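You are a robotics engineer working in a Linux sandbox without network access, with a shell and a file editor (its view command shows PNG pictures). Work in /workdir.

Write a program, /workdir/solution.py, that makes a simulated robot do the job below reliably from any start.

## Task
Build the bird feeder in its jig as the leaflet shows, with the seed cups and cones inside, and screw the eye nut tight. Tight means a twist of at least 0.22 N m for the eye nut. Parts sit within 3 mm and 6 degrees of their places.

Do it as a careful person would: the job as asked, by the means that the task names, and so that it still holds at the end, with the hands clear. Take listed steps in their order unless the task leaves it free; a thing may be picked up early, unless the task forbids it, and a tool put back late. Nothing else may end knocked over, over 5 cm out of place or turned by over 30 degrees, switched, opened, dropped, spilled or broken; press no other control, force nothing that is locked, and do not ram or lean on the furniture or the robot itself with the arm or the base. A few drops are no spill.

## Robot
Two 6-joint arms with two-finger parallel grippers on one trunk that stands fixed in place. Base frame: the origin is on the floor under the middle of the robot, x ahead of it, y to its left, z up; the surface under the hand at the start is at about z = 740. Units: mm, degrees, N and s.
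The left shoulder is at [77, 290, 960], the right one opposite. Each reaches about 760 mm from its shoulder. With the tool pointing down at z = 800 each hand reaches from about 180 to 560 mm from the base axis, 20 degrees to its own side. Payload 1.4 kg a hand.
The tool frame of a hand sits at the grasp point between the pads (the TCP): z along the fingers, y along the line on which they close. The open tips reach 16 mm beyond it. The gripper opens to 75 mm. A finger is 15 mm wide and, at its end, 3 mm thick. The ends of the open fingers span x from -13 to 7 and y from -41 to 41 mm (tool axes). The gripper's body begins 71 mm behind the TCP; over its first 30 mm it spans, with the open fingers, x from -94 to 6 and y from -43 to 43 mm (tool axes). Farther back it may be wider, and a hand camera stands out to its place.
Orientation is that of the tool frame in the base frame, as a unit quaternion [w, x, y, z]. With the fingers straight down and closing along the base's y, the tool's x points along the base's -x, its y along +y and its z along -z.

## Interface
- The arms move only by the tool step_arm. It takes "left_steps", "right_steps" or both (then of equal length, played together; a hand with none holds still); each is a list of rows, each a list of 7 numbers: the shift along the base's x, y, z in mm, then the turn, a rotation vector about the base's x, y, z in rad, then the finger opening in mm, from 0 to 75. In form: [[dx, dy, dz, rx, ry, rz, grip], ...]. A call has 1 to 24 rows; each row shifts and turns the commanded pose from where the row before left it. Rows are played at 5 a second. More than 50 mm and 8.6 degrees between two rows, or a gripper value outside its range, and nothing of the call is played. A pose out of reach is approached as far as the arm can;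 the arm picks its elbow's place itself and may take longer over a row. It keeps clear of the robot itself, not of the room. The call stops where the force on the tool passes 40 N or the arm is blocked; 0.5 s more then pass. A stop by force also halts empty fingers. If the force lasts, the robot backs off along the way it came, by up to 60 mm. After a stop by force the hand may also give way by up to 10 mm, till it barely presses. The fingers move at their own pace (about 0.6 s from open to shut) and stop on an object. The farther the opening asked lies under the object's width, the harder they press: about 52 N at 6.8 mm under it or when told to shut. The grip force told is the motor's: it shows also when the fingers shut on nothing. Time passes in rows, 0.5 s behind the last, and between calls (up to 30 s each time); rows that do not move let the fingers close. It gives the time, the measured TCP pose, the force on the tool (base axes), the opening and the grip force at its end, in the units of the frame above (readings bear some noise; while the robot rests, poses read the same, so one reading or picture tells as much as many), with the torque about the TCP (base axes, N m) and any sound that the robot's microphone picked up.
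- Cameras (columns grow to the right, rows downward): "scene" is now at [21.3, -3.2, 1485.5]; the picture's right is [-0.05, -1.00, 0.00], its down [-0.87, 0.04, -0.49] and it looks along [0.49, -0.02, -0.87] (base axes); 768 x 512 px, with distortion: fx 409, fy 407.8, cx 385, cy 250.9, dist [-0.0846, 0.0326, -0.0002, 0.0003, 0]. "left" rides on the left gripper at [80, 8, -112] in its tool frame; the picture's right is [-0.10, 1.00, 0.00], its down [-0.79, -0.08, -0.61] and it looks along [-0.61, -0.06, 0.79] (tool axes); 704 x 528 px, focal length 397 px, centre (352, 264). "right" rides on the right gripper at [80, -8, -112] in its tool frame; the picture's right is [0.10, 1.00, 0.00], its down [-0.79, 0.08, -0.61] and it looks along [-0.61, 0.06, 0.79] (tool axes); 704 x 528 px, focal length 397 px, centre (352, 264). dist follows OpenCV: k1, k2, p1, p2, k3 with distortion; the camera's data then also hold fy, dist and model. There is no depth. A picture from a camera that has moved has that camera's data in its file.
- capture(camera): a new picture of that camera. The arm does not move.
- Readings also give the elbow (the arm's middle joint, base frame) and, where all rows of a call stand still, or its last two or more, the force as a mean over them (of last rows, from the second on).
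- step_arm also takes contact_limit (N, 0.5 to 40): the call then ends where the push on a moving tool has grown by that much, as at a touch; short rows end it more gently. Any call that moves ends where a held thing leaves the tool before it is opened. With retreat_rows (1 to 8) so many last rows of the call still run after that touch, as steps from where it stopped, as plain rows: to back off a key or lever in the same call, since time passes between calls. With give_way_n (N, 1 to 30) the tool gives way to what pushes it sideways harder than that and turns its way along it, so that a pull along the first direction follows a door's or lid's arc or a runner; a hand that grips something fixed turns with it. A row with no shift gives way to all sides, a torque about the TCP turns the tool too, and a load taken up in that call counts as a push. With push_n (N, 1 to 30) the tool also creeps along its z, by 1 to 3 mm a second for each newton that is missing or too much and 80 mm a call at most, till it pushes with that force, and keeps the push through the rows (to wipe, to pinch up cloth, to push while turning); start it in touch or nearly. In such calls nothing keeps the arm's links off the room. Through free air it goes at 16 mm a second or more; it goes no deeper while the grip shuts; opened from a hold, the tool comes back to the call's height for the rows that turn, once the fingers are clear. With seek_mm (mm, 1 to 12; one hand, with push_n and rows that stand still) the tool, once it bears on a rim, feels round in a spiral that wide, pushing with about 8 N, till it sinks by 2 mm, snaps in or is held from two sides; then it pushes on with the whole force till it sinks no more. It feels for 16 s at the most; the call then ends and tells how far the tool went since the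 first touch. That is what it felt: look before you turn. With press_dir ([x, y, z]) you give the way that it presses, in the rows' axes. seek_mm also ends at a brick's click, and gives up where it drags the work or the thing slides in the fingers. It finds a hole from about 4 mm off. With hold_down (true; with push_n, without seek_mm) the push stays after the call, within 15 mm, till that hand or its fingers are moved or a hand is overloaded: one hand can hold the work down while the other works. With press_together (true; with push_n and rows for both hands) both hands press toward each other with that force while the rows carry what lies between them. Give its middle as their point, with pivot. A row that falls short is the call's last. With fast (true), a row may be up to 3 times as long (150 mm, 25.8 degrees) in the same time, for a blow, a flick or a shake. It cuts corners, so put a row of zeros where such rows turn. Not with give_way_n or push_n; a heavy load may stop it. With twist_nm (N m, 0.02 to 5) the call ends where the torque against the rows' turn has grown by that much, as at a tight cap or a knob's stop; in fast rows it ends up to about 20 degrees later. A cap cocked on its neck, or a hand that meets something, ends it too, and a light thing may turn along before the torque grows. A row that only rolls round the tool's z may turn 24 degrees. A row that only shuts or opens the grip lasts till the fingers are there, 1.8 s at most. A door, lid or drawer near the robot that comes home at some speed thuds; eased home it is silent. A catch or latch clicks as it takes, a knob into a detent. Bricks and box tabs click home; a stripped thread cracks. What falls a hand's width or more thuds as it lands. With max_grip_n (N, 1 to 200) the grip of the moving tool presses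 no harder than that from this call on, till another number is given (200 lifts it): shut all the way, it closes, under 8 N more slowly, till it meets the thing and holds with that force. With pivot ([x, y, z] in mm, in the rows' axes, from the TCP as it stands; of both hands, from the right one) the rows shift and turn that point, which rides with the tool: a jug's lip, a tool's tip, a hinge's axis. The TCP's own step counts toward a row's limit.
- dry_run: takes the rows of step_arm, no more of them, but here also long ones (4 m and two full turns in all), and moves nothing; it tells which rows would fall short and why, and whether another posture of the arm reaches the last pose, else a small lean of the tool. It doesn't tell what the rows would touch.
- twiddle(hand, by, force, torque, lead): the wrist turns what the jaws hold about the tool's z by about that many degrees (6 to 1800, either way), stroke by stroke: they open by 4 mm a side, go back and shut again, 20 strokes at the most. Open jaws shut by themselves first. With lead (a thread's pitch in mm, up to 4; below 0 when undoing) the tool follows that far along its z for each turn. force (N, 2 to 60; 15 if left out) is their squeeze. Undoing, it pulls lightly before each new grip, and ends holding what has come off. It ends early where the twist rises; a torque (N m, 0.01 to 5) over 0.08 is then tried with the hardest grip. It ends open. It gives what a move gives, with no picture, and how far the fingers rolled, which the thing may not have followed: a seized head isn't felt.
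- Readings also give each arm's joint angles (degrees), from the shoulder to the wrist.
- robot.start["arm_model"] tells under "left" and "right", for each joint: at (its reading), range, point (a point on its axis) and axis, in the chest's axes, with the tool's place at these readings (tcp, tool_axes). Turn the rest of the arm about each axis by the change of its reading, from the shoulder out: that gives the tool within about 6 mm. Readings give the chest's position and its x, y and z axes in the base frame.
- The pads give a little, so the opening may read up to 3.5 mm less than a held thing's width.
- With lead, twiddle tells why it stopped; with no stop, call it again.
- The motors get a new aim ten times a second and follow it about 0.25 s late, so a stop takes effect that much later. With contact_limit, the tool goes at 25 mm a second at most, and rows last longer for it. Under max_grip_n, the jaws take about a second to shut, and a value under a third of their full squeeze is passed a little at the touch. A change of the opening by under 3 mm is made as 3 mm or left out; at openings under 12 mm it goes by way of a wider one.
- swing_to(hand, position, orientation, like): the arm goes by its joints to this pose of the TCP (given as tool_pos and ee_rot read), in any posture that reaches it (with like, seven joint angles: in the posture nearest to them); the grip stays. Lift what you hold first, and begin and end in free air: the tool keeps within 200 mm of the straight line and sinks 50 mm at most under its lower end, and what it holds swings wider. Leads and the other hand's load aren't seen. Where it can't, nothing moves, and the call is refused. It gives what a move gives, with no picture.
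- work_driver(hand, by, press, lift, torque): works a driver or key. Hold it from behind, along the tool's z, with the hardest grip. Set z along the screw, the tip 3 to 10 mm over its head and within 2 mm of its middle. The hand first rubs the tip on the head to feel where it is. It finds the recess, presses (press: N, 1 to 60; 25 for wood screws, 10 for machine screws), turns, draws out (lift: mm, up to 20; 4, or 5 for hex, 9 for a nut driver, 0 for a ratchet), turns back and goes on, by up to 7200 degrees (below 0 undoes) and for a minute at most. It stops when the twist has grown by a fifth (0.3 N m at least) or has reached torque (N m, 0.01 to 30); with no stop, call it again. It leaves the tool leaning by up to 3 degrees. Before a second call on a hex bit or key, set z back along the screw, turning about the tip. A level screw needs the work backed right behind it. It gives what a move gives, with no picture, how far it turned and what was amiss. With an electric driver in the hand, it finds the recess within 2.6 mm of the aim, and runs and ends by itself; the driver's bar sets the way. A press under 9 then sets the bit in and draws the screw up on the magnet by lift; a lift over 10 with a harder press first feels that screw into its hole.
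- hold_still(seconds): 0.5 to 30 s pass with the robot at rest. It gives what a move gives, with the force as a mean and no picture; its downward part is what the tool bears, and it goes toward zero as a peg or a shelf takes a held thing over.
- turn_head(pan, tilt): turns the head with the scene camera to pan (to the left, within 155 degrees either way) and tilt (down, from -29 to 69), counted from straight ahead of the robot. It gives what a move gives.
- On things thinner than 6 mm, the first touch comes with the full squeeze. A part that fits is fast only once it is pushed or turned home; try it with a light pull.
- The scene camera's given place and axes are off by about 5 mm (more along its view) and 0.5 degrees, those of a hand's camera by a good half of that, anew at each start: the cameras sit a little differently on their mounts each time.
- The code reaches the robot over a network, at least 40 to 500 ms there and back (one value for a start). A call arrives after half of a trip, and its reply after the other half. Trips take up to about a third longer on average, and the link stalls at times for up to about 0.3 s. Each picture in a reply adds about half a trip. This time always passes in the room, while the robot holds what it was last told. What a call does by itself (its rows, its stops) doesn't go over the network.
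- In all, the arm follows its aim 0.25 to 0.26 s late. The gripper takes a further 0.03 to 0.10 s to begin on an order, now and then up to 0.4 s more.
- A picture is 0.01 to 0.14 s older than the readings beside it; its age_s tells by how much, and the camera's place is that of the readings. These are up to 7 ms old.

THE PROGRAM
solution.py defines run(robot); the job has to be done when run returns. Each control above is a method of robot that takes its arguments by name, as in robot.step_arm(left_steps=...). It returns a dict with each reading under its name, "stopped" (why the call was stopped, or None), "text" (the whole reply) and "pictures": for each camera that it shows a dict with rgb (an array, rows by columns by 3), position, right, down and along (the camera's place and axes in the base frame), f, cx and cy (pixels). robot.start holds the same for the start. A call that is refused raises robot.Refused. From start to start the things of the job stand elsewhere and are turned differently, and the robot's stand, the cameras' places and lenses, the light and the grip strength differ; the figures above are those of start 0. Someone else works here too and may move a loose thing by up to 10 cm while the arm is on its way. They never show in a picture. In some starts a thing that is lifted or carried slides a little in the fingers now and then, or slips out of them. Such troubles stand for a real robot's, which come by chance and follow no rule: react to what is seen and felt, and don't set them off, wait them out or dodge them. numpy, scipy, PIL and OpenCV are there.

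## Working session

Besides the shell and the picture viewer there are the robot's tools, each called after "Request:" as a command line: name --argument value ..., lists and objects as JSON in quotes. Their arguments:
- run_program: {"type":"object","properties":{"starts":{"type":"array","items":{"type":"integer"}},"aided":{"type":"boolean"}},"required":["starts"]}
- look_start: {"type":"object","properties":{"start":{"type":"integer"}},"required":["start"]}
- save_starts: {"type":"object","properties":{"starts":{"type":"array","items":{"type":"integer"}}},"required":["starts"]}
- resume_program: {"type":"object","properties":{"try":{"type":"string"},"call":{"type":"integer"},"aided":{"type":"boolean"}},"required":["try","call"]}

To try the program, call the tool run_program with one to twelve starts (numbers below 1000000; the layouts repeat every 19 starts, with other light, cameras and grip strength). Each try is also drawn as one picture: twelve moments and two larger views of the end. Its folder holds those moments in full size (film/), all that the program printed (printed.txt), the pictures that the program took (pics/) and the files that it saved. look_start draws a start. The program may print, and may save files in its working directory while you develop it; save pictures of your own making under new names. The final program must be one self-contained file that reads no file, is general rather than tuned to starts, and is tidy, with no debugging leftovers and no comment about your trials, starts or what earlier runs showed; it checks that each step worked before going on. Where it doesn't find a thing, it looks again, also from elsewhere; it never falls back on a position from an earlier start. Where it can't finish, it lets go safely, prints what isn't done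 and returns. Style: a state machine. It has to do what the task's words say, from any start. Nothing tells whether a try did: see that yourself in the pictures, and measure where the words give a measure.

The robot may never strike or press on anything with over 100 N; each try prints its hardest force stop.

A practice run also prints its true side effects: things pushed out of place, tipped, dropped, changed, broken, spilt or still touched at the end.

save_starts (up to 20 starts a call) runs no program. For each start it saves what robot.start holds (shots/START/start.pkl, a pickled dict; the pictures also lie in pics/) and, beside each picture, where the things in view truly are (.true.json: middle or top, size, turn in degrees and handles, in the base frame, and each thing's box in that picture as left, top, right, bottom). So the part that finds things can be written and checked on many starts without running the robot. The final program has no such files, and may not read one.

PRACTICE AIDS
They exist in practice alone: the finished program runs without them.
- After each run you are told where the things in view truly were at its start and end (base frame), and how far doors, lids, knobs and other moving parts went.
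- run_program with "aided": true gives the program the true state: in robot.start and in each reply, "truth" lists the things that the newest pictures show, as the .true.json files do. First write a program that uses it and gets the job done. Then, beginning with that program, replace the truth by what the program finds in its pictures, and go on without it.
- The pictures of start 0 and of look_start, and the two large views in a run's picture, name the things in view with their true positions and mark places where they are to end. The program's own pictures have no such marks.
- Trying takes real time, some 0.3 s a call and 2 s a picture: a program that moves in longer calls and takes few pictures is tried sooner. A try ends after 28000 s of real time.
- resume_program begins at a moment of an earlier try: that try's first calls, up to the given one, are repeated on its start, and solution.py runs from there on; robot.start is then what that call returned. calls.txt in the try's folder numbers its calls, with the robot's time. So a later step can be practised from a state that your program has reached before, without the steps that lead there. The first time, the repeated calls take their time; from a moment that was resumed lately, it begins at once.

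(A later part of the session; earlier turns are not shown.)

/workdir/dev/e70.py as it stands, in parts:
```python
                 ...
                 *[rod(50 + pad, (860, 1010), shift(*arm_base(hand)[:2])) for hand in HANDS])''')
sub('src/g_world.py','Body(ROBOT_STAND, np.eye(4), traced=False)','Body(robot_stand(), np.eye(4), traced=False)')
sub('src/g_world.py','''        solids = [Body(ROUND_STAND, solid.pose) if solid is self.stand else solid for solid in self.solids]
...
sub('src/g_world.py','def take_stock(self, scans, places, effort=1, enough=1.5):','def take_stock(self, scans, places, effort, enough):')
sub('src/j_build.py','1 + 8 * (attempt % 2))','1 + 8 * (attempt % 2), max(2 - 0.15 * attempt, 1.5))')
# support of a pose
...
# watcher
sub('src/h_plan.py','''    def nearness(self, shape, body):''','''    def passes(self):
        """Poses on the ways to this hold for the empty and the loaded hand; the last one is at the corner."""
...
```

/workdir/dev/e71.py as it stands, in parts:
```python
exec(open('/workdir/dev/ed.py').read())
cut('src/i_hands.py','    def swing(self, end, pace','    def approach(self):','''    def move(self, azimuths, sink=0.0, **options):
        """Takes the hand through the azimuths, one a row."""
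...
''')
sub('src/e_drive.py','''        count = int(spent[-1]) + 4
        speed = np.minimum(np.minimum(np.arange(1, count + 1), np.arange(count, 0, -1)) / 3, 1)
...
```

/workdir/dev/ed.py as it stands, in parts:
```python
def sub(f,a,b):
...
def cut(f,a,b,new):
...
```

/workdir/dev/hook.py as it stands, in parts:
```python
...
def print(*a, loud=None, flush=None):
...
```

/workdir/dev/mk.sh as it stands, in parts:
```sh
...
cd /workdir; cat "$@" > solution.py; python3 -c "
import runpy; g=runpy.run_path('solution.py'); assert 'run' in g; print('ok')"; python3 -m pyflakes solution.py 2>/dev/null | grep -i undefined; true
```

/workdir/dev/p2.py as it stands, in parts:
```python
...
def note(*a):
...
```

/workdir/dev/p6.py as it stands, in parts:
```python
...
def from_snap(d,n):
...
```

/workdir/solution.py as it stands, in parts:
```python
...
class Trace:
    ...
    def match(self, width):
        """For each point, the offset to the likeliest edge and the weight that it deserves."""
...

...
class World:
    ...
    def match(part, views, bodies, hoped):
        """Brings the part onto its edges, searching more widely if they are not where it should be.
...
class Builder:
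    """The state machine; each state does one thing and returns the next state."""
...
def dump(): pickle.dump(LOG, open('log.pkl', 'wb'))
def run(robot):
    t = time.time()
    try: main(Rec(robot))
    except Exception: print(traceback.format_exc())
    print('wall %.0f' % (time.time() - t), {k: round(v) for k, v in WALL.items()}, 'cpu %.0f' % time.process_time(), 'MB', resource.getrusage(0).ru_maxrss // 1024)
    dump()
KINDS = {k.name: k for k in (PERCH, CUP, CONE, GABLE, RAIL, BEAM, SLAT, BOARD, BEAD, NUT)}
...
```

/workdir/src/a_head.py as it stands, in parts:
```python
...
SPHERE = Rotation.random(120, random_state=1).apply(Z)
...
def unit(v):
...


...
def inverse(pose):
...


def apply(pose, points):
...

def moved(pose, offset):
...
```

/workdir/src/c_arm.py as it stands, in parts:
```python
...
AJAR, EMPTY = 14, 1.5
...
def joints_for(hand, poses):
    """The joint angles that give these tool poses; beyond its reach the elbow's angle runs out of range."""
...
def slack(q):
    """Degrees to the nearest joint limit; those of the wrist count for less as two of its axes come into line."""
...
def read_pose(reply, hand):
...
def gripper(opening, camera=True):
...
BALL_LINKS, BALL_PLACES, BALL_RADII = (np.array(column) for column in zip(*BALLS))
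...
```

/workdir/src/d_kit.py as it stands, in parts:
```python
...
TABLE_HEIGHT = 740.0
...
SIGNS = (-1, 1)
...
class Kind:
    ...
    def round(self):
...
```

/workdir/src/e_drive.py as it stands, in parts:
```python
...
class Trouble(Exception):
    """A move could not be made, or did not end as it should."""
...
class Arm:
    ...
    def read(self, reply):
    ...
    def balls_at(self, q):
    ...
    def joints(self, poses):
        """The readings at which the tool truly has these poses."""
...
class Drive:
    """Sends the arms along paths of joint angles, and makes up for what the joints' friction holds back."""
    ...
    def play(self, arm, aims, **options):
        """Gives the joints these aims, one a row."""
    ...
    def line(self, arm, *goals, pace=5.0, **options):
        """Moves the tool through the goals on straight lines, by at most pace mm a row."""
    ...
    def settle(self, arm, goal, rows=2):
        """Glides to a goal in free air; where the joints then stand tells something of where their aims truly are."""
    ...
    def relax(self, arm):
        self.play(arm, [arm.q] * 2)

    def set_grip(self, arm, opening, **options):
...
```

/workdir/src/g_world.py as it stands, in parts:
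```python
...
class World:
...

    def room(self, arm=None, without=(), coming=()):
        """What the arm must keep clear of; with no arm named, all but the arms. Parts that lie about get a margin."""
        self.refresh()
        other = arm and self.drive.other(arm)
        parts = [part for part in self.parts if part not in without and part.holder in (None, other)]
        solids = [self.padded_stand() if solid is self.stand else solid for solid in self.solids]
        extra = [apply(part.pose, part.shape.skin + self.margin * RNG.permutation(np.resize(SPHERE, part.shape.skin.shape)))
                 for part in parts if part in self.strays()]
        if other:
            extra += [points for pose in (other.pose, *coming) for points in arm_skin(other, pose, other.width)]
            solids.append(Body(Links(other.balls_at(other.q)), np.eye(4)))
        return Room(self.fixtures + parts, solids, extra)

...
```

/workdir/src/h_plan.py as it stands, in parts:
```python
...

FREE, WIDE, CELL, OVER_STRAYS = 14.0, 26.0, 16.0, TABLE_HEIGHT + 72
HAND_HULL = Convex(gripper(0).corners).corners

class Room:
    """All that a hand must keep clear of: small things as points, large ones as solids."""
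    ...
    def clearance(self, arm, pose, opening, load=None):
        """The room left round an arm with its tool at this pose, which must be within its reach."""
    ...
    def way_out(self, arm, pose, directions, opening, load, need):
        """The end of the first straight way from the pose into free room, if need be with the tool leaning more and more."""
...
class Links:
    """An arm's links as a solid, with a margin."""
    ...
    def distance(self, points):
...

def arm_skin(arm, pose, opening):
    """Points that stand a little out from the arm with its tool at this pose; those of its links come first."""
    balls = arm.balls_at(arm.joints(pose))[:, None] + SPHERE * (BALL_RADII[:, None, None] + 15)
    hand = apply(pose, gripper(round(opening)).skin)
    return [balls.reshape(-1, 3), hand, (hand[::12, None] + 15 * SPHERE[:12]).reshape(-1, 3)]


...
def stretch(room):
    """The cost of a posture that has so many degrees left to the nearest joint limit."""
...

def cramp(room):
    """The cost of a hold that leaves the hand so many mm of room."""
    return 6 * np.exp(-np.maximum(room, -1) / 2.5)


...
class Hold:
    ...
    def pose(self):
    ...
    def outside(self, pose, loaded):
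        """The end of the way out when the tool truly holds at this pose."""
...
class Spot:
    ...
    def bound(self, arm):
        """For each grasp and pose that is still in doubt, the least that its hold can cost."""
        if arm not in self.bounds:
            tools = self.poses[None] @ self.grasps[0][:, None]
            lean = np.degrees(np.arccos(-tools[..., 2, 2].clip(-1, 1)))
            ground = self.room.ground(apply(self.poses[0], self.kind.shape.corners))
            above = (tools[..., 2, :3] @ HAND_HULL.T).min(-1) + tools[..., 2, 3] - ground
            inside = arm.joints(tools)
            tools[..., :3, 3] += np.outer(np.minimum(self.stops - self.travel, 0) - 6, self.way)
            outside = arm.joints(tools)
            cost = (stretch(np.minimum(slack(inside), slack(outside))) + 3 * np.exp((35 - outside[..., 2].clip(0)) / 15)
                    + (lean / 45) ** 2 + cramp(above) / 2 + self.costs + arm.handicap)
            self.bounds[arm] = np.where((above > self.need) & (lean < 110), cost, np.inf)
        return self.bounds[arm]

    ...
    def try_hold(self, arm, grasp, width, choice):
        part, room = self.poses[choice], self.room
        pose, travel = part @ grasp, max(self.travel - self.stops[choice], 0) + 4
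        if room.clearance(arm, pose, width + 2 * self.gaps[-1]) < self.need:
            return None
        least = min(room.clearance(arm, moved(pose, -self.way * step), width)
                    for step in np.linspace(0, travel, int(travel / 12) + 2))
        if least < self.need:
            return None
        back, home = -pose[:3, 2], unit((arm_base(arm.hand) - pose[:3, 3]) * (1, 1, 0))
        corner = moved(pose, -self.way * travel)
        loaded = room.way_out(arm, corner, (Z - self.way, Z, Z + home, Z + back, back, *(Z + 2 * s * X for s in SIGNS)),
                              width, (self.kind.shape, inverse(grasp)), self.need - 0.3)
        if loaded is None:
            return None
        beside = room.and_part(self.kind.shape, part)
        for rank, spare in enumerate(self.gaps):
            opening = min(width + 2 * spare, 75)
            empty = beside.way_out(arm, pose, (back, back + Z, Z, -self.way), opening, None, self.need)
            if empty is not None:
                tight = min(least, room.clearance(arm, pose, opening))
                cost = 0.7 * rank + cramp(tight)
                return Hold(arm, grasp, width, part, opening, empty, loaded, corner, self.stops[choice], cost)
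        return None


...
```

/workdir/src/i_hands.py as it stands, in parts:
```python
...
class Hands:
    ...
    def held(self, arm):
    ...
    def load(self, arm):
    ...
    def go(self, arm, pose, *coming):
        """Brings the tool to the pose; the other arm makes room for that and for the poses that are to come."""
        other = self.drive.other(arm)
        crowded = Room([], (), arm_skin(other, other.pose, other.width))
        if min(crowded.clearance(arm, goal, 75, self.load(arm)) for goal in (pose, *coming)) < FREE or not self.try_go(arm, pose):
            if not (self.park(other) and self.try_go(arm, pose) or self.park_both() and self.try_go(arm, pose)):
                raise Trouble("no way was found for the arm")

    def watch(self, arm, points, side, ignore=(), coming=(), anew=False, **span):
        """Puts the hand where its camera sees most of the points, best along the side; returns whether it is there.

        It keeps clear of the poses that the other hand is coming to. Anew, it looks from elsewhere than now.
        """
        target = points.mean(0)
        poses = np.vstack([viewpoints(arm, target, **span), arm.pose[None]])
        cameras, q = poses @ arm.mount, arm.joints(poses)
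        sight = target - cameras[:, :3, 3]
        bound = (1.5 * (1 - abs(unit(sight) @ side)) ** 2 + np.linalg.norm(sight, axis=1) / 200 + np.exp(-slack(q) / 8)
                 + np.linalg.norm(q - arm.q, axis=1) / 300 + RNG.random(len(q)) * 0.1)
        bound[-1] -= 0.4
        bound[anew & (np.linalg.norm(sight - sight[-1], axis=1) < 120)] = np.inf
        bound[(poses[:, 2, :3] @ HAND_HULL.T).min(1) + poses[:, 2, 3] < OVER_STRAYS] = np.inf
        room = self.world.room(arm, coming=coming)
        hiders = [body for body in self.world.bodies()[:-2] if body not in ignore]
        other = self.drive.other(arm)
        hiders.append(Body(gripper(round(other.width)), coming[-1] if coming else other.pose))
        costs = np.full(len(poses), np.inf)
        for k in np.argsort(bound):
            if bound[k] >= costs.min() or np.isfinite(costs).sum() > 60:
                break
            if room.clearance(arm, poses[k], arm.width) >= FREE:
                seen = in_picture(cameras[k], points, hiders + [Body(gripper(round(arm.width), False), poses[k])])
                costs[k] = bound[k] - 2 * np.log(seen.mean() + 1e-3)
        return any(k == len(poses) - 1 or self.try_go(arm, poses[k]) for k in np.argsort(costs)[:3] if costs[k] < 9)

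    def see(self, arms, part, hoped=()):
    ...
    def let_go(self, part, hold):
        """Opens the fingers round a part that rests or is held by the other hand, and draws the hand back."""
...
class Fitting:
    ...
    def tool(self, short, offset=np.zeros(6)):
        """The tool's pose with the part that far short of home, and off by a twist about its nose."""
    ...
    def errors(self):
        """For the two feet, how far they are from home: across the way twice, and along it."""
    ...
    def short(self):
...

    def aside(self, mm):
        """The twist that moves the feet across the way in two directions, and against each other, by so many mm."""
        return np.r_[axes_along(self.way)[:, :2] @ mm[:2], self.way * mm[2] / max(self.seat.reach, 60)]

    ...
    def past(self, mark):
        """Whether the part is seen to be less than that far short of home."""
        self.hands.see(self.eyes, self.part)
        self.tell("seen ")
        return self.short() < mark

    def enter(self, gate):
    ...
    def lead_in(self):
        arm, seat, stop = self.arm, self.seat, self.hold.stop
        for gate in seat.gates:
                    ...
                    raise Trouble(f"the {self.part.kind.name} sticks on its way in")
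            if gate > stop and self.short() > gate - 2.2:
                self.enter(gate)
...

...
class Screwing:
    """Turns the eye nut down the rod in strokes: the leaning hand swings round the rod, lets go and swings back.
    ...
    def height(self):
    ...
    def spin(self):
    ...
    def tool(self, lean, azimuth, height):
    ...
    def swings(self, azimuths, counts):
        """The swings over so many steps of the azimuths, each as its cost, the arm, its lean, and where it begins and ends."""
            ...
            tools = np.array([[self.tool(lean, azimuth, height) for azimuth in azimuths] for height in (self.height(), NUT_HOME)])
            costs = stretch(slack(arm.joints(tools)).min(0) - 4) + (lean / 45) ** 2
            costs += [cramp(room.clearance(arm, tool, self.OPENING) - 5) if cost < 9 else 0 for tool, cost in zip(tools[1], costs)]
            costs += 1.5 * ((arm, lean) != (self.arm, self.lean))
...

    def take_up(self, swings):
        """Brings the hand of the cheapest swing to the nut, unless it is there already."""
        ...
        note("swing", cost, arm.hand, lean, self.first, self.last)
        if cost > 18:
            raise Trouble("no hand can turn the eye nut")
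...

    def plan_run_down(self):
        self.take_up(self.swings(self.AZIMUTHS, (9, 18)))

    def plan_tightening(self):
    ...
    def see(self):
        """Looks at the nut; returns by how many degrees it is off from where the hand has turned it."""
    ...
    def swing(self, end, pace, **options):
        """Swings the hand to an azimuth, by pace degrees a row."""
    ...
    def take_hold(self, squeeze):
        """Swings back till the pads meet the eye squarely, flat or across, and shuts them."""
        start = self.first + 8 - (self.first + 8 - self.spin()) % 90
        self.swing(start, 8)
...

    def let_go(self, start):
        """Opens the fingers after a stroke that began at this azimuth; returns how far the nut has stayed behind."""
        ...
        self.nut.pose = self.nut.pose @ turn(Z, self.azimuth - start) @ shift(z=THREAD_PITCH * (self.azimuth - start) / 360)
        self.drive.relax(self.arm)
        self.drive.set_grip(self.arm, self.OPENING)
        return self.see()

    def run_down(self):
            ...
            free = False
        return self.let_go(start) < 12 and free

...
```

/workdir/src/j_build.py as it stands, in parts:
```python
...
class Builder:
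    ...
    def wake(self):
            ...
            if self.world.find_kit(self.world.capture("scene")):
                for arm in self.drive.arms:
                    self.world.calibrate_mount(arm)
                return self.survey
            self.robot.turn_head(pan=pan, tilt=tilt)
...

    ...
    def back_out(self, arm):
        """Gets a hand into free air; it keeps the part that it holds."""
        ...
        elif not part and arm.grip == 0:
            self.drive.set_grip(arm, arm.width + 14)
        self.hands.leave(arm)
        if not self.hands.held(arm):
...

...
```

```bash
cd /workdir; cat > /tmp/e30.py <<'EOF'
exec(open('/workdir/dev/ed.py').read())
# 1: gates and stretch
sub('src/i_hands.py','''    def aside(self, mm):''','''    def astray(self):
        """Whether the part is clearly beside its way."""
        return np.linalg.norm(self.errors()[:, :2], axis=1).max() > 9

    def aside(self, mm):''')
sub('src/i_hands.py','''        return self.short() < mark
''','''        return self.short() < mark and not self.astray()
''')
sub('src/i_hands.py','''            if gate > stop and self.short() > gate - 2.2:''','''            if gate > stop and (self.short() > gate - 2.2 or self.astray()):''')
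sub('src/h_plan.py','''        loaded = room.way_out(arm, corner, (Z - self.way, Z, Z + home, Z + back, back, *(Z + 2 * s * X for s in SIGNS)),
                              width, (self.kind.shape, inverse(grasp)), self.need - 0.3)
''','''        ways = sorted((Z - self.way, Z, Z + home, Z + back, back, *(Z + 2 * s * X for s in SIGNS)),
                      key=lambda way: arm.joints(moved(corner, 50 * unit(way)))[2] < WELL_BENT)
        loaded = room.way_out(arm, corner, ways, width, (self.kind.shape, inverse(grasp)), self.need - 0.3)
''')
sub('src/h_plan.py','''def cramp(room):''','''def straightness(q):
    """The cost of a posture with the elbow nearly straight."""
    return 3 * np.exp((35 - q[..., 2].clip(0)) / 15)


def cramp(room):''')
sub('src/h_plan.py','''+ 3 * np.exp((35 - outside[..., 2].clip(0)) / 15)
''','''+ straightness(outside)
''')
sub('src/h_plan.py','''FREE, WIDE, CELL, OVER_STRAYS = 14.0, 26.0, 16.0, TABLE_HEIGHT + 72
''','''FREE, WIDE, ALOOF, CELL, OVER_STRAYS, WELL_BENT = 14.0, 26.0, 45.0, 16.0, TABLE_HEIGHT + 72, 29
''')
# 2: room between the arms
sub('src/h_plan.py','''def arm_skin(arm, pose, opening):
    """Points that stand a little out from the arm with its tool at this pose; those of its links come first."""
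    balls = arm.balls_at(arm.joints(pose))[:, None] + SPHERE * (BALL_RADII[:, None, None] + 15)
''','''def arm_skin(arm, pose, opening, pad=15):
    """Points that stand a little out from the arm with its tool at this pose; those of its links, with the pad, come first."""
    balls = arm.balls_at(arm.joints(pose))[:, None] + SPHERE * (BALL_RADII[:, None, None] + pad)
''')
sub('src/g_world.py','''    def room(self, arm=None, without=(), coming=()):''','''    def room(self, arm=None, without=(), coming=(), pad=22):''')
sub('src/g_world.py','''arm_skin(other, pose, other.width)]''','''arm_skin(other, pose, other.width, pad)]''')
sub('src/i_hands.py','''        crowded = Room([], (), arm_skin(other, other.pose, other.width))
''','''        crowded = Room([], (), arm_skin(other, other.pose, other.width, ALOOF))
''')
sub('src/i_hands.py','''        room = self.world.room(arm, coming=coming)
''','''        room = self.world.room(arm, coming=coming, pad=ALOOF)
''')
sub('src/i_hands.py','''    def watch(self, arm, points''','''    def give_room(self, arm):
        """Draws an idle hand away from the other arm, as long as the two are close."""
        other, room = self.drive.other(arm), self.world.room()
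        skin = cKDTree(np.vstack(arm_skin(other, other.pose, other.width, 0)[:2]))

        def apart(pose):
            return skin.query(np.vstack(arm_skin(arm, pose, arm.width, 0)[:2])[::3])[0].min()

        for _ in range(4):
            if self.held(arm) or self.exits[arm] or apart(arm.pose) > 75:
                return
            goals = [goal for goal in (moved(arm.pose, 25 * way) for way in SPHERE[:50]) if room.clearance(arm, goal, arm.width) >= FREE]
            with contextlib.suppress(Trouble):
                self.drive.line(arm, max([arm.pose, *goals], key=apart), contact_limit=15)

    def watch(self, arm, points''')
sub('src/j_build.py','''        for arm in self.drive.arms:
            self.back_out(arm)
        return self.carry''','''        for action, arm in itertools.product((self.hands.give_room, self.back_out), self.drive.arms):
            action(arm)
        return self.carry''')
# 3: screwing
sub('src/i_hands.py','''            costs = stretch(slack(arm.joints(tools)).min(0) - 4) + (lean / 45) ** 2
''','''            postures = arm.joints(tools)
            costs = stretch(slack(postures).min(0) - 4) + straightness(postures[0]) + (lean / 45) ** 2
''')
sub('src/i_hands.py','''        if cost > 18:''','''        if cost > 25:''')
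sub('src/i_hands.py','''        self.take_up(self.swings(self.AZIMUTHS, (9, 18)))
''','''        """Picks a swing of a quarter or a half turn, best with a step to spare for a nut that has stayed behind."""
        self.take_up((cost + 4 * (first - last == 90), arm, lean, first - (first - last) % 90, last)
                     for cost, arm, lean, first, last in self.swings(self.AZIMUTHS, (9, 10, 19)))
''')
cut('src/i_hands.py','''        start = self.first + 8 - (self.first + 8 - self.spin()) % 90''','''    def let_go(self, start):''','''        for attempt in range(3):
            start = self.first + 8 - (self.first + 8 - self.spin()) % 90
            self.swing(start, 8)
            if attempt or self.strokes % 4 == 0 or squeeze > self.LIGHT_GRIP:
                self.drive.settle(self.arm, self.tool(self.lean, start, self.height()))
            self.drive.set_grip(self.arm, 0, max_grip_n=squeeze)
            self.strokes += 1
            note("shut", self.arm.width, self.arm.force, self.arm.moment * 100)
            if EMPTY < self.arm.width < 9 or self.arm.width > (29.5, 27, 9)[attempt]:
                return start
            self.drive.set_grip(self.arm, self.OPENING)
            self.see()
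        raise Trouble("the fingers missed the eye nut")

''')
sub('src/i_hands.py','''        self.drive.relax(self.arm)
        self.drive.set_grip(self.arm, self.OPENING)
        return self.see()''','''        self.drive.relax(self.arm)
        self.drive.set_grip(self.arm, self.OPENING)
        return self.see()''')
sub('src/e_drive.py','''        self.play(arm, [arm.q] * 2)
''','''        """Takes the strain off the joints, as far as the arm's limits allow."""
        with contextlib.suppress(Trouble):
            self.play(arm, [arm.q] * 2)
''')
sub('src/i_hands.py','''self.let_go(start) < 12 and free''','''self.let_go(start) < 18 and free''')
sub('src/j_build.py','''            self.drive.set_grip(arm, arm.width + 14)
''','''            self.drive.set_grip(arm, Screwing.OPENING if self.screwing else arm.width + 14)
''')
EOF
python3 /tmp/e30.py; cat dev/all.py; cat dev/p2.py; grep -a -n "would meet" runs/029_start170/calls.txt | head -3; python3 - <<'EOF'
import pickle
L=pickle.load(open('/workdir/runs/029_start170/log.pkl','rb'))
for n,name,k,r in L['calls']:
    if 'out of reach' in r.get('text',''):
        t=r['text']; i=t.find('out of reach'); print(n,list(k),len(list(k.values())[0]),t[max(0,i-150):i+200].replace('\n',' '))
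EOF
```

```text
import glob as _g
for _f in sorted(_g.glob('/workdir/src/*.py')): exec(compile(open(_f).read(),_f,'exec'))
exec(open('/workdir/dev/viz.py').read())
JS={0:(445,-75),2:(445,-75),1:(495,-25),3:(445,-25),9:(445,-25),11:(445,-25),16:(445,-25),4:(495,-125),8:(495,-125),14:(495,-125),5:(395,75),6:(445,75),18:(445,75),7:(395,-25),10:(395,25),17:(395,25),12:(445,-125),13:(495,25),15:(495,-75)}
# offline check of the whole logic with perfect eyes: python3 dev/p2.py "[0,1]"
exec(open('/workdir/dev/all.py').read()); exec(open('/workdir/dev/fake.py').read()); exec(open('/workdir/dev/hook.py').read())
F={**pickle.load(open('dev/found_a.pkl','rb')),**pickle.load(open('dev/found_b.pkl','rb'))}
def flook(self,arms,part=None,hoped=()):
    self.refresh()
    if part: part.cov=spread(.1,.1)
    return True
World.sort_out=lambda *a:True
World.look=flook; Fitting.tell=lambda *a:None
_note=note
def note(*a):
    if a[0] not in ('shut','nut','turned','tighten'): _note(*a)
_grasp=Hands.grasp
def fgrasp(self,part,hold):
    self.drive.robot.min_width[hold.arm.hand]=hold.width-1
    ok=_grasp(self,part,hold)
    if ok: part.grip(hold.arm,nudged(np.eye(4),RNG.normal(0,(1.3,.2,.9,.003,.02,.003)))@part.in_hand)
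    return ok
Hands.grasp=fgrasp
_let=Hands.let_go
def flet(self,part,hold):
    self.drive.robot.min_width[hold.arm.hand]=0; return _let(self,part,hold)
Hands.let_go=flet
_seated=Fitting.seated; _rd=Screwing.run_down; EMPTY=-1
Screwing.run_down=lambda s:(_rd(s),setattr(s.nut,"pose",s.nut.pose@shift(z=-4)),s.height()>NUT_HOME+1)[2]; _ti=Screwing.tighten
def ftighten(s):
    s.n=getattr(s,'n',0)+1; out=_ti(s); return [0.3] if s.n<4 else [0.5]
Screwing.tighten=ftighten
def fseated(self):
    self.part.pose=min((self.world.kit@self.seat.pose@t for t in self.part.kind.twins),key=lambda p:gap(p,self.part.pose)[1]); return _seated(self)
Fitting.seated=fseated; World.shows=lambda *a:True
Builder.survey=lambda self:self.choose
def setup(n):
    r=Fake(n%19); b=Builder(r); w=b.world; rng=np.random.default_rng(n); w.set_kit(shift(*JS[n%19]+rng.normal(0,4,2)*(n>18),778)); w.missing=[]
    for a in b.drive.arms:
        if n>18: a.state[:6]=rng.normal(0,(.6,.6,.7,2.2,1.8,1.8)); a.state[18:20]=rng.normal(0,6,2)
    for name,p in F[n%19+19]:
        k=KINDS[name]; w.parts.append(Part(k.shape,w.kit@p,spread(1,1),False,k))
    for a in b.drive.arms: b.hands.park(a); b.drive.set_grip(a,AJAR)
    return b
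if __name__=='__main__':
  for n in eval(sys.argv[1]):
    t=time.time(); b=setup(n); print('=====',n,JS[n%19],flush=True); b.run(b.choose); print('open',len(b.open_seats()),'calls',b.robot.n,'sim %.0f'%b.robot.t,'cpu %.0f'%(time.time()-t),flush=True)
350 ['left_steps'] 18 eft_grip_width: 34.8 left_grasp_force: 21.5 left_joint angles: [20.3, 41.4, 0.0, 85.2, 51.4, 91.4, 79.1] left_elbow: [243.0, 232.3, 1158.0] left hand out of reach, approached as far as the arm can: row 5 (row 5: the arm would meet the other arm; short by 5.0 mm and 2.0 degrees) right_tool_pos: [334.7, 113.1, 934.5] right_ee_rot: [0.369, -0.136, 0.9
351 ['left_steps'] 6 eft_grip_width: 34.8 left_grasp_force: 21.5 left_joint angles: [20.3, 41.4, 0.0, 85.2, 51.4, 91.4, 79.1] left_elbow: [243.0, 232.3, 1158.0] left hand out of reach, approached as far as the arm can: row 1 (row 1: the arm would meet the other arm; short by 4.0 mm and 2.0 degrees) right_tool_pos: [334.7, 113.1, 934.5] right_ee_rot: [0.369, -0.136, 0.9
352 ['left_steps'] 6 eft_grip_width: 34.8 left_grasp_force: 20.6 left_joint angles: [20.3, 41.4, 0.0, 85.2, 51.4, 91.4, 79.1] left_elbow: [243.0, 232.3, 1158.0] left hand out of reach, approached as far as the arm can: row 1 (row 1: the arm would meet the other arm; short by 4.0 mm and 2.0 degrees) right_tool_pos: [334.7, 113.2, 934.5] right_ee_rot: [0.369, -0.136, 0.9
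353 ['left_steps'] 6 eft_grip_width: 34.8 left_grasp_force: 20.8 left_joint angles: [20.3, 41.5, 0.0, 85.2, 51.4, 91.4, 79.1] left_elbow: [243.0, 232.3, 1158.0] left hand out of reach, approached as far as the arm can: row 1 (row 1: the arm would meet the other arm; short by 4.0 mm and 2.0 degrees) right_tool_pos: [334.8, 113.2, 934.5] right_ee_rot: [0.369, -0.136, 0.9
354 ['left_steps'] 6 eft_grip_width: 34.8 left_grasp_force: 21.5 left_joint angles: [20.3, 41.5, 0.0, 85.2, 51.4, 91.4, 79.1] left_elbow: [243.0, 232.3, 1158.0] left hand out of reach, approached as far as the arm can: row 1 (row 1: the arm would meet the other arm; short by 4.0 mm and 2.0 degrees) right_tool_pos: [334.8, 113.2, 934.5] right_ee_rot: [0.369, -0.136, 0.9
355 ['left_steps'] 6 eft_grip_width: 34.8 left_grasp_force: 20.9 left_joint angles: [20.3, 41.5, 0.0, 85.2, 51.4, 91.4, 79.1] left_elbow: [243.0, 232.3, 1158.0] left hand out of reach, approached as far as the arm can: row 1 (row 1: the arm would meet the other arm; short by 4.0 mm and 2.0 degrees) right_tool_pos: [334.8, 113.2, 934.5] right_ee_rot: [0.369, -0.136, 0.9
358 ['right_steps'] 24 rip_width: 15.6 right_grasp_force: 0.0 right_joint angles: [62.7, 25.8, 0.0, 88.9, 28.9, 117.1, 38.4] right_elbow: [122.0, -180.1, 1198.0] right hand out of reach, approached as far as the arm can: row 2 (row 2: the arm would meet the other arm; short by 11.0 mm and 0.0 degrees) right joints allow a turn about the tool's z of: [80.0, 0.0] chest pos
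360 ['right_steps'] 24 rip_width: 15.6 right_grasp_force: 0.0 right_joint angles: [62.7, 25.7, 0.0, 88.8, 29.4, 117.1, 38.5] right_elbow: [122.0, -181.0, 1198.2] right hand out of reach, approached as far as the arm can: row 1 (row 1: the arm would meet the other arm; short by 15.0 mm and 1.0 degrees) right joints allow a turn about the tool's z of: [80.0, 0.0] chest pos
362 ['right_steps'] 24 rip_width: 15.6 right_grasp_force: 0.0 right_joint angles: [62.7, 25.6, 0.0, 88.8, 29.4, 117.1, 38.5] right_elbow: [121.1, -180.9, 1198.1] right hand out of reach, approached as far as the arm can: row 1 (row 1: the arm would meet the other arm; short by 15.0 mm and 1.0 degrees) right joints allow a turn about the tool's z of: [80.0, 0.0] chest pos
363 ['left_steps', 'contact_limit'] 21 eft_grip_width: 34.8 left_grasp_force: 21.2 left_joint angles: [19.8, 39.3, 0.0, 84.2, 53.9, 90.6, 79.0] left_elbow: [235.8, 237.0, 1164.0] left hand out of reach, approached as far as the arm can: row 1 (row 1: the arm would meet the other arm; short by 15.0 mm and 2.0 degrees) right_tool_pos: [331.6, 114.2, 942.3] right_ee_rot: [0.363, -0.122, 0.
```

```bash
cd /workdir; nproc; export OMP_NUM_THREADS=1 OPENBLAS_NUM_THREADS=1; cat > /tmp/t80.py <<'EOF'
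exec(open('/workdir/dev/p6.py').read())
L=pickle.load(open('runs/029_start170/log.pkl','rb'))
n=max(k for k in L['snaps'] if k<=350); print(n, sorted(L['snaps'])[-14:])
b=from_snap('runs/029_start170',n)
rep=[c for c in L['calls'] if c[0]==351][0][3]
for a in b.drive.arms:
    T=read_pose(rep,a.hand); b.robot.T[a.hand]=T; a.q=a.aim=joints_for(a.hand,T)
l,r=b.drive.arms
def gaps(): return (cdist(l.balls_at(l.q),r.balls_at(r.q))-BALL_RADII-BALL_RADII[:,None]).min(), Links(l.balls_at(l.q)).distance(apply(r.pose,gripper(14).skin)).min()+10, Links(r.balls_at(r.q)).distance(apply(l.pose,gripper(35).skin)).min()+10
print(gaps(), r.pose[:3,3], l.pose[:3,3])
_line=Drive.line
def line(self,arm,*g,**k):
    t=time.time(); _line(self,arm,*g,**k); print('  line',arm.hand,arm.pose[:3,3],np.round(gaps()))
Drive.line=line
t=time.time(); b.hands.give_room(r); print(time.time()-t, gaps())
EOF
python3 -u /tmp/t80.py 2>&1 | tail -12; (timeout 240 python3 -u dev/p2.py "[39]" > /tmp/o1.txt 2>&1 &  timeout 240 python3 -u dev/p2.py "[43]" > /tmp/o2.txt 2>&1 & wait); grep -a -h -E "=====|Trouble|swing|open|Not done|built|Error|line " /tmp/o1.txt /tmp/o2.txt
```

```text
2
341 [161, 179, 190, 209, 221, 238, 249, 270, 281, 315, 330, 341, 357, 359]
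(np.float64(25.587519977492363), np.float64(43.42274301914797), np.float64(118.0213217858497)) [355.27 103.21 915.23] [454.81 127.25 817.7 ]
  line right [334.99 105.67 906.49] [ 37.  63. 128.]
  line right [317.39  89.26 910.15] [ 48.  78. 144.]
  line right [294.62  84.16 904.57] [ 56. 100. 160.]
  line right [275.76  63.79 906.54] [ 75. 113. 178.]
2.1689393520355225 (np.float64(75.47282044075084), np.float64(113.30897125183009), np.float64(177.68969671955185))
===== 39 (495, -25)
   swing 4.6 right 45 70 -20
   swing 3.2 right 45 69.4 -20.6
   swing 5.9 left 50 -25.3 -85.3
   swing 5.2 right 45 92.2 2.2
   swing 5.5 left 45 -2.7 -62.7
The bird feeder is built.
open 0 calls 614 sim 1397 cpu 149
===== 43 (395, 75)
   swing 3.8 left 25 10 -80
   swing 2.3 left 25 9.4 -80.6
   swing 4.5 right 40 94.5 4.5
   swing 3.9 left 25 -0.3 -90.3
   swing 4.7 right 45 85.0 -5.0
The bird feeder is built.
open 0 calls 642 sim 1427 cpu 187
```

```bash
cd /workdir; cat > dev/final.py <<'EOF'
import glob,re,ast,builtins
text=''.join(open(f).read() for f in sorted(glob.glob('/workdir/src/*.py')))
text=''.join(l for l in text.splitlines(True) if not re.match(r'\s*(note|self\.tell)\(',l))
text+='''

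def run(robot):
    builder = Builder(robot)
    builder.run(builder.wake)
'''
text=re.sub(r'\n{4,}','\n\n\n',text)
open('/workdir/solution.py','w').write(text)
tree=ast.parse(text)
names={n.id for n in ast.walk(tree) if isinstance(n,ast.Name) and isinstance(n.ctx,ast.Load)}
attrs={n.attr for n in ast.walk(tree) if isinstance(n,ast.Attribute) and isinstance(n.ctx,ast.Load)}
stored={n.id for n in ast.walk(tree) if isinstance(n,ast.Name) and isinstance(n.ctx,ast.Store)}
defs={n.name for n in ast.walk(tree) if isinstance(n,(ast.FunctionDef,ast.ClassDef))}
args={n.arg for n in ast.walk(tree) if isinstance(n,ast.arg)}
imps={(a.asname or a.name).split('.')[0] for n in ast.walk(tree) if isinstance(n,(ast.Import,ast.ImportFrom)) for a in n.names}
exc={n.name for n in ast.walk(tree) if isinstance(n,ast.ExceptHandler)}
print('undefined',names-stored-defs-args-imps-exc-set(dir(builtins)))
print('unused',(stored|defs|imps|args)-names-attrs)
print('unused attrs',{n.attr for n in ast.walk(tree) if isinstance(n,ast.Attribute) and isinstance(n.ctx,ast.Store)}-attrs)
for f in ast.walk(tree):
    if isinstance(f,ast.FunctionDef):
        st={n.id for n in ast.walk(f) if isinstance(n,ast.Name) and isinstance(n.ctx,ast.Store)}|{a.arg for a in f.args.args}
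        ld={n.id for n in ast.walk(f) if isinstance(n,ast.Name) and isinstance(n.ctx,ast.Load)}
        if st-ld-{'_','self'}: print('  local unused',f.name,st-ld-{'_','self'})
print(len(text.splitlines()),'lines; longest',max(map(len,text.splitlines())))
EOF
python3 dev/final.py; python3 -c "
import runpy; g=runpy.run_path('solution.py'); assert 'run' in g; print('ok')"; grep -n -E "open\(|pickle|truth|print\(|#" solution.py | grep -v -- "# ------" | cut -c1-170
```

```text
undefined set()
unused {'_', 'on_plane'}
unused attrs set()
2982 lines; longest 151
ok
498:# Tones: red over green and green over blue (as logarithms, less those of the mat), and how busy the texture is,
499:# each as a mean and a spread.
2656:                print(f"Trouble: {trouble}.")
2666:    # ---- finding things
2676:        print("The jig was not found.")
2721:    # ---- planning
2856:    # ---- doing
2897:        print(f"Put in: {self.part.kind.name}.")
2930:        print("The eye nut is tight.")
2933:    # ---- ending
2974:                print(f"Trouble: {trouble}.")
2976:        print("Not done: " + "; ".join(left) + "." if left else "The bird feeder is built.")
```

```bash
cd /workdir; cat src/d_kit.py
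```

```text
# ---------------------------------------------------------------- the kit; its origin is the middle of the base's top

TABLE_HEIGHT = 740.0
MAT_TOP, TABLE_TOP, ROD_TOP, ROOF_PITCH = -30.0, -38.0, 146.7, 22.0
LEAD_IN, THREAD_PITCH, NUT_HOME, EYE = 4.3, 1.0, 136.3, 28.7
CUP_HEIGHT = 36.0
SIGNS = (-1, 1)


def roof(x):
    return 107.0 - abs(x) * np.tan(np.radians(ROOF_PITCH))


def on_roof(x):
    return shift(x, 0, roof(x)) @ turn(Y, np.sign(x) * ROOF_PITCH)


def mirrored(*outline):
    return [(sign * x, z) for sign in SIGNS for x, z in outline]


BASE = Shape(
    (box(both(70.1), both(95.1), (-20, 0)),
     *[box(both(20.2), (s * 71.8, s * 84.2), (-18, 0)) for s in SIGNS],
     *[rod(15.3, (-15, 0), shift(s * 32), 32) for s in SIGNS],
     *[box((s * 45, s * 70.1), (t * 39.8, t * 50.2), (-15.1, -4.7)) for s in SIGNS for t in SIGNS]),
    rod(2.9, (0, ROD_TOP)), *[rod(2.9, (0, 15.7), shift(0, s * 45)) for s in SIGNS])
JIG_AND_RACKS = Shape(
    box(both(78.2), both(103.1), (MAT_TOP, -20)),
    *[(box((s * 50.2, s * 78.2), (t * 75.1, t * 103.1), (-20, -12)),
       box((s * 50.2, s * 70.1), (t * 75.1, t * 95.1), (-20, -12))) for s in SIGNS for t in SIGNS],
    box((-35.3, 115.3), (-215.8, -134.2), (MAT_TOP, -14)),
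    *[box((x - 5, x + 5), (122, 400), (MAT_TOP, -22)) for x in (-15, 95)],
    *[box((x - 3.9, x + 3.9), (125, 284.6), (MAT_TOP, -22)) for x in (-145.5, -110.5)],
    *[box((x - 8, x + 8), (-375, -235), (MAT_TOP, -20)) for x in (0, 80)],
    *[box((x - 8, x + 8), (y + t * 3.5, y + t * 9.7), (-20, -11)) for x in (0, 80) for y in (-255, -305) for t in SIGNS],
    *[rod(2.5, (MAT_TOP, -16), shift(-115, y)) for y in (-160.3, -230.3)])
MAT = Shape(box((-190, 149.7), both(409.7), (TABLE_TOP, MAT_TOP)), spacing=4)
TABLE = Shape(box((-220, 500), both(900), (TABLE_TOP - 100, TABLE_TOP)))
LEAFLET = Shape(box((165, 400), (-330, 330), (TABLE_TOP, 40)), box((200, 400), (-330, 330), (40, 130)),
                box((240, 400), (-330, 330), (130, 260)))

TURNED = [turn(Z, angle) for angle in (0, 180)]
ROUND = [turn(Z, angle) for angle in range(0, 360, 15)]


def pinches(points, width, cost=0.0, axes=np.eye(4), depths=(0, 6, 10)):
    """Places where the pads can take a part, closing along y of the given axes."""
    return [(shift(*point) @ axes, width, cost + 0.035 * abs(point[0]), depths) for point in points]


@dataclass(eq=False)
class Kind:
    """One kind of part: its shape, the turns that leave it alike, how it can be held and how it can lie.

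    The blur is the factor by which a fit of its edges is less certain than their number suggests.
    """
    name: str
    shape: Shape
    twins: list
    pinches: list
    rests: list
    tones: tuple
    squeeze: float = 200
    blur: float = 20

    @property
    def long(self):
        return self.shape.radius > 50

    @property
    def round(self):
        return len(self.twins) >= len(ROUND)

    @cached_property
    def template(self):
        """A few points on the edges (place, direction, face normals, whether round), and a few inside."""
        place, tangent, _, first, second, smooth, length, _ = self.shape.outline
        chosen = RNG.choice(len(place), 130, p=length / length.sum())
        direction = np.where(smooth[:, None], unit(first + second), tangent)
        inner = RNG.uniform(self.shape.corners.min(0), self.shape.corners.max(0), (600, 3))
        inner = inner[self.shape.distance(inner) < -1.5][:24]
        return *[column[chosen].astype(np.float32) for column in (place, direction, first, second)], smooth[chosen], inner

    @cached_property
    def grasps(self):
        """Poses of the tool in the part's frame, with the width held and how poor the hold is."""
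        found = []
        for pinch, width, cost, depths in self.pinches:
            for depth, lean, flip in itertools.product(depths, range(0, 360, 10), TURNED):
                pose = pinch @ turn(Y, lean) @ flip @ shift(2.5 - 0.2 * depth, 0, -depth)
                if gripper(width + 2).distance(apply(inverse(pose), self.shape.skin)).min() > 0:
                    found.append((pose, width, cost + 0.1 * depth))
        return [np.array(column) for column in zip(*found)]


# Tones: red over green and green over blue (as logarithms, less those of the mat), and how busy the texture is,
# each as a mean and a spread.
WOOD = (((0.37, 0.44, 0.05), (0.06, 0.06, 0.1)),)
RED = (((0.97, 0.2, 0.03), (0.15, 0.1, 0.1)),)
GREEN = (((-0.37, 0.35, 0.03), (0.1, 0.08, 0.1)),)
SEEDS = (((0.28, 0.5, 0.11), (0.06, 0.08, 0.05)),)
PAPER = (((0.13, 0.19, 0.03), (0.06, 0.08, 0.04)), ((0.21, 0.41, 0.035), (0.04, 0.06, 0.02)),
         ((0.2, 0.45, 0.1), (0.07, 0.08, 0.05)))
STEEL = (((0.08, 0.1, 0.15), (0.1, 0.12, 0.08)), ((0.19, 0.24, 0.07), (0.05, 0.06, 0.06)))
TONES = (WOOD, RED, GREEN, SEEDS, PAPER, STEEL)
BACKGROUND = (((0.26, 0.39, 0.01), (0.035, 0.04, 0.02)), ((0, 0, 0.01), (0.04, 0.05, 0.02)))

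ACROSS = turn(X, 90)
PERCH = Kind("perch", Shape(Convex([(s * x, y, z) for s in SIGNS for x, half in ((31.5, 5), (33, 3.5))
                                    for y in both(half) for z in both(half)])),
             [turn(X, angle) @ end for angle in range(0, 360, 90) for end in TURNED],
             pinches([(x, 0, 0) for x in (5, 12, 18, 24)], 10, depths=(6, 10, 14))
             + pinches([(x, 0, 0) for x in (1, 8)], 10, 0.3, turn(Y, 5), (10, 15)), [np.eye(4)], WOOD, 30)
CUP = Kind("seed cup", Shape(rod(15.1, (0, CUP_HEIGHT), sides=24), spacing=1), ROUND,
           pinches([(0, 0, z) for z in (22, 28)], 30, depths=(3, 8)), [np.eye(4), turn(Y, 90)], PAPER, 25)
CONE = Kind("cone", Shape(lathe([(12.4, 0), (17.3, 7), (19.1, 17), (18.3, 29), (15.3, 41), (10.5, 50), (4, 54.3)]), spacing=1), ROUND,
            pinches([(0, 0, 20)], 37, depths=(2, 6)), [np.eye(4), turn(Y, 100)], SEEDS, 25, 400)
GABLE = Kind("gable", Shape(
    (box(both(72), both(6), (0, 24.4)), *[box((s * 58.5, s * 65.7), both(6), (11.6, 24.4)) for s in SIGNS]),
    box(both(20), both(6), (-16, 0)),
    *[slab(mirrored(*pair), 6) for pair in (((58.5, 24.4), (39.9, 29.2)), ((39.9, 29.2), (32, 43.3)),
                                            ((32, 43.3), (35.9, 59.4)))],
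    (slab(mirrored((35.9, 59.4), (56, 73.7), (56, roof(56)), (7.7, roof(7.7))), 6), box(both(7.7), both(6), (85.2, 104))),
    *[rod(2.9, (0, 9.1), on_roof(s * x)) for s in SIGNS for x in (19.4, 50)]), TURNED,
    pinches([(0, 0, 72), (0, 0, 55), (24, 0, 80), (42, 0, 78), (20, 0, 45), (45, 0, 13)], 12, depths=(0, 6))
    + pinches([(0, 0, -8)], 40, 2, turn(Z, 90), (6, 10)), [ACROSS], WOOD)
RAIL = Kind("side rail", Shape((box(both(94), both(3), both(13)),
                                *[box((s * 71.2, s * 85), both(3), (-13, -5.2)) for s in SIGNS])), TURNED,
            pinches([(x, 0, 4) for x in (0, 15, 28, 42, 56)], 6) + pinches([(x, 0, 4) for x in (6, 12)], 6, 0.2, turn(Y, 5), (4, 8))
            + pinches([(x, 0, 0) for x in (0, 50)], 26, 2, ACROSS, (10, 13.8)),
            [ACROSS, np.eye(4), turn(X, 180)], RED)
BEAM = Kind("ridge beam", Shape((box(both(94), both(7), both(12)), box(both(3.5), both(3.5), both(12)),
                                 *[box((s * 71.3, s * 84.8), both(7), (-12, -6.4)) for s in SIGNS])), TURNED,
            pinches([(x, 0, 3) for x in (0, 16, 30, 44, 58)], 14) + pinches([(x, 0, 0) for x in (0, 25, 50)], 24, 2, ACROSS, (6, 10)),
            [np.eye(4), ACROSS, turn(X, 180)], WOOD)
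SLAT = Kind("roof slat", Shape((box(both(100), both(16), both(3.5)), *[rod(3.5, both(3.5), shift(s * 78)) for s in SIGNS])),
            [end @ face for end in TURNED for face in (np.eye(4), turn(X, 180))],
            pinches([(x, 0, 0) for x in (0, 20, 38, 55)], 32, depths=(8, 11, 13, 14.3)), [np.eye(4)], GREEN)
BOARD = Kind("ridge board", Shape((Convex([(x, y, z) for x in both(100) for y, z in mirrored((15, 0), (15, 12), (12, 15))]),
                                   Convex([(x, y, z) for x in both(100) for y, z in mirrored((15, 0), (0, 6))]),
                                   box(both(3.6), both(3.6), (0, 15)))), TURNED,
             pinches([(x, 0, 6) for x in (0, 18, 36, 54, 72)], 30, depths=(7, 10, 12))
             + pinches([(x, 0, 7.5) for x in (0, 25, 50)], 30, 1, depths=(14,))
             + pinches([(x, 0, 7.5) for x in (12, 45)], 15, 3, ACROSS, (4,)), [np.eye(4), turn(X, 180), ACROSS], RED)
BEAD = Kind("spacer", Shape((rod(11.1, both(5.1), sides=24), rod(3.4, both(5.1))), spacing=1),
            [spin @ face for spin in ROUND for face in (np.eye(4), turn(X, 180))],
            pinches([(0, 0, 0)], 22, depths=(8, 11, 13)), [np.eye(4), ACROSS], WOOD)
NUT = Kind("eye nut", Shape((rod(10.5, (0, 14.2), sides=24), rod(3.6, (0, 8))), *hoop(12.5, 3.4, EYE), spacing=1), TURNED,
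           pinches([(0, 0, 38)], 7, depths=(2,)) + pinches([(0, 0, EYE)], 32, 1, turn(Z, 90), (8, 12, 14))
           + [pinch for angle in range(0, 180, 30) for pinch in pinches([(0, 0, 7)], 21, 0, turn(Z, angle), (8, 11, 13))],
           [np.eye(4), turn(X, 104.5)], STEEL)

RACKED = ([(PERCH, shift(-127.7, 142 + 42 * k, -17), 0) for k in range(4)]
          + [(SLAT, shift(40, 142 + 60 * k, -18.5), 0) for k in range(4)]
          + [(GABLE, shift(40, y, -14), 16) for y in (-150, -200)]
          + [(RAIL, shift(40, y, -7), 9) for y in (-255, -305)])
LOOSE = (CUP, CUP, CONE, CONE, BEAM, BOARD, BEAD, NUT)
PRESSABLE = (PERCH, RAIL, BEAM, SLAT, BOARD)


@dataclass(eq=False)
class Seat:
    """A part's place in the feeder, and the way it goes in.

    The gates are the distances short of home at which something has to enter; the nose is the point that enters first,
    or the middle of two that lie the reach to either side. It may be let go at one of the stops, rolled by one of the rolls.
    """
    kind: Kind
    pose: np.ndarray
    way: np.ndarray
    gates: tuple
    nose: tuple
    reach: float = 0.0
    stops: tuple = (0,)
    rolls: tuple = (0,)
    spins: tuple = (0,)

    @property
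    def travel(self):
        return self.gates[0]


ALONG = turn(Z, 90)
LEAFLET_STEPS = (
    [Seat(PERCH, shift(s * 81, t * 45, -10), -s * X, (22,), (-s * 33, 0, 0), stops=(0, 5, 9)) for s in (1, -1) for t in SIGNS],
    [Seat(CUP, shift(s * 32, 0, -15), -Z, (15,), (0, 0, 0), stops=(0, 7)) for s in (1, -1)],
    [Seat(CONE, shift(0, s * 45), -Z, (15.7,), (0, 0, 0)) for s in SIGNS],
    [Seat(GABLE, shift(0, s * 78, 0.8), -Z, (15.2,), (0, 0, -16), 20) for s in (1, -1)],
    [Seat(RAIL, shift(s * 62.1, 0, 17.2) @ ALONG, -Z, (12.6, 7.8), (0, 0, -5.2), 78, (0, 4), s * np.array((0, 2.5, 4)))
     for s in (1, -1)],
    [Seat(BEAM, shift(0, 0, 92.5) @ ALONG, -Z, (66.2, 24.3, 5.6), (0, 0, -12), 78, (0, 15))],
    [Seat(SLAT, shift(z=1) @ on_roof(x) @ shift(z=3.5) @ ALONG, -on_roof(x)[:3, 2], (9.1,), (0, 0, -3.5), 78, (0, 3, 4.6, 6),
          np.sign(x) * np.array((0, 6, 11))) for x in (-50, 50, 19.4, -19.4)],
    [Seat(BOARD, shift(0, 0, 110.1) @ ALONG, -Z, (30.6,), (0, 0, 6), stops=(0, 8))],
    [Seat(BEAD, shift(0, 0, 130.7), -Z, (21.1,), (0, 0, -5.1), stops=(0, 6, 12))],
    [Seat(NUT, shift(0, 0, ROD_TOP - LEAD_IN), -Z, (LEAD_IN,), (0, 0, 0), spins=range(0, 180, 15))])
```

```bash
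cd /workdir; python3 - <<'EOF'
import glob,re,numpy as np
for f in sorted(glob.glob('runs/02[89]_start*/notes.txt')):
    for l in open(f,errors='ignore'):
        m=re.match(r'\s+(seen|down|push \d+|home)\s+\[([^\]]*)\]',l)
        if m:
            e=np.array(m.group(2).split(),float).reshape(-1,3)
            if np.linalg.norm(e[:,:2],axis=1).max()>6.5: print(f[5:17],l.strip()[:110])
EOF
grep -n "on_plane" -B2 -A6 src/*.py | head -30; grep -l on_plane dev/*.py | tr '\n' ' '; awk 'length>140' solution.py
```

```text
029_start168 push 0 [-45.5 -39.7  -8.9] tilt [ 9.4 -8.4  0.5] F [-1.4  4.4 17. ]
029_start168 push 3 [-45.5 -39.2  -9.2] tilt [ 9.4 -8.6  0.8] F [-2.6  3.6 12.6]
029_start168 push 7 [-46.7 -37.2  -9. ] tilt [ 9.1 -8.9  1.1] F [ 0.5  0.2 15. ]
029_start168 push 11 [-46.3 -37.5  -8. ] tilt [ 9.  -8.9  1.1] F [ 0.8 -0.3 19.6]
029_start168 home  [-51.  -29.9   3.7] tilt [ 6.7 -9.8  0.3] F [ 0.4  2.1 10.3]
029_start168 down  [ -3.8   6.3 -15.7  -3.3   6.3 -20.3] tilt [-1.7 -0.9 -0.2] F [-3.4 -2.8 17.9]
029_start168 down  [ -4.9   5.1 -15.9  -4.4   5.  -20.2] tilt [-1.5 -0.8 -0.1] F [-3.  -2.6 17.6]
029_start168 down  [ -5.    7.7 -15.5  -3.8   7.6 -22. ] tilt [-2.4 -0.9 -0.4] F [-4.1 -3.3 18.1]
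029_start170 push 0 [-15.1  10.1   4. ] tilt [-1.4 -4.6  0.7] F [-3.9 -0.6  8.1]
029_start170 home  [-14.8  10.5   5.2] tilt [-1.7 -4.2  0.8] F [-0.6  0.7 11.9]
src/f_vision.py-39-        return unit(np.c_[flat, np.ones(len(flat))] @ self.pose[:3, :3].T)
src/f_vision.py-40-
src/f_vision.py:41:    def on_plane(self, pixels, height):
src/f_vision.py-42-        rays = self.rays(pixels)
src/f_vision.py-43-        return self.pose[:3, 3] + rays * ((height - self.pose[2, 3]) / rays[:, 2:])
src/f_vision.py-44-
src/f_vision.py-45-    def inside(self, pixels, margin=4):
src/f_vision.py-46-        return ((pixels > margin) & (pixels < self.size - margin)).all(-1)
src/f_vision.py-47-
dev/t22.py dev/t23.py dev/t6.py         kit = shift(*view.told[:3, 3] + sight * (height - view.told[2, 3]) / sight[2]) @ turn(Z, np.degrees(np.arctan2(kit[1, 0], kit[0, 0])))
        for view, (end, top) in itertools.product(self.views.values(), ((cup.pose @ shift(z=CUP_HEIGHT + 1), True), (cup.pose @ turn(X, 180), False))):
        pairs = sorted(((a + b, first, last, twin) for a, first in firsts for b, last in lasts for twin in kind.twins[::len(kind.twins) // 8 or 1]),
            self.drive.glide(self.arm, self.tool(short - step, self.aside(RNG.normal(0, force / 12, 3))), int(step / 2) + 2, self.push(force))
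        for action, arm in itertools.product((self.back_out, self.lay_aside, self.lower, self.hands.park, self.hands.park), self.drive.arms):
```

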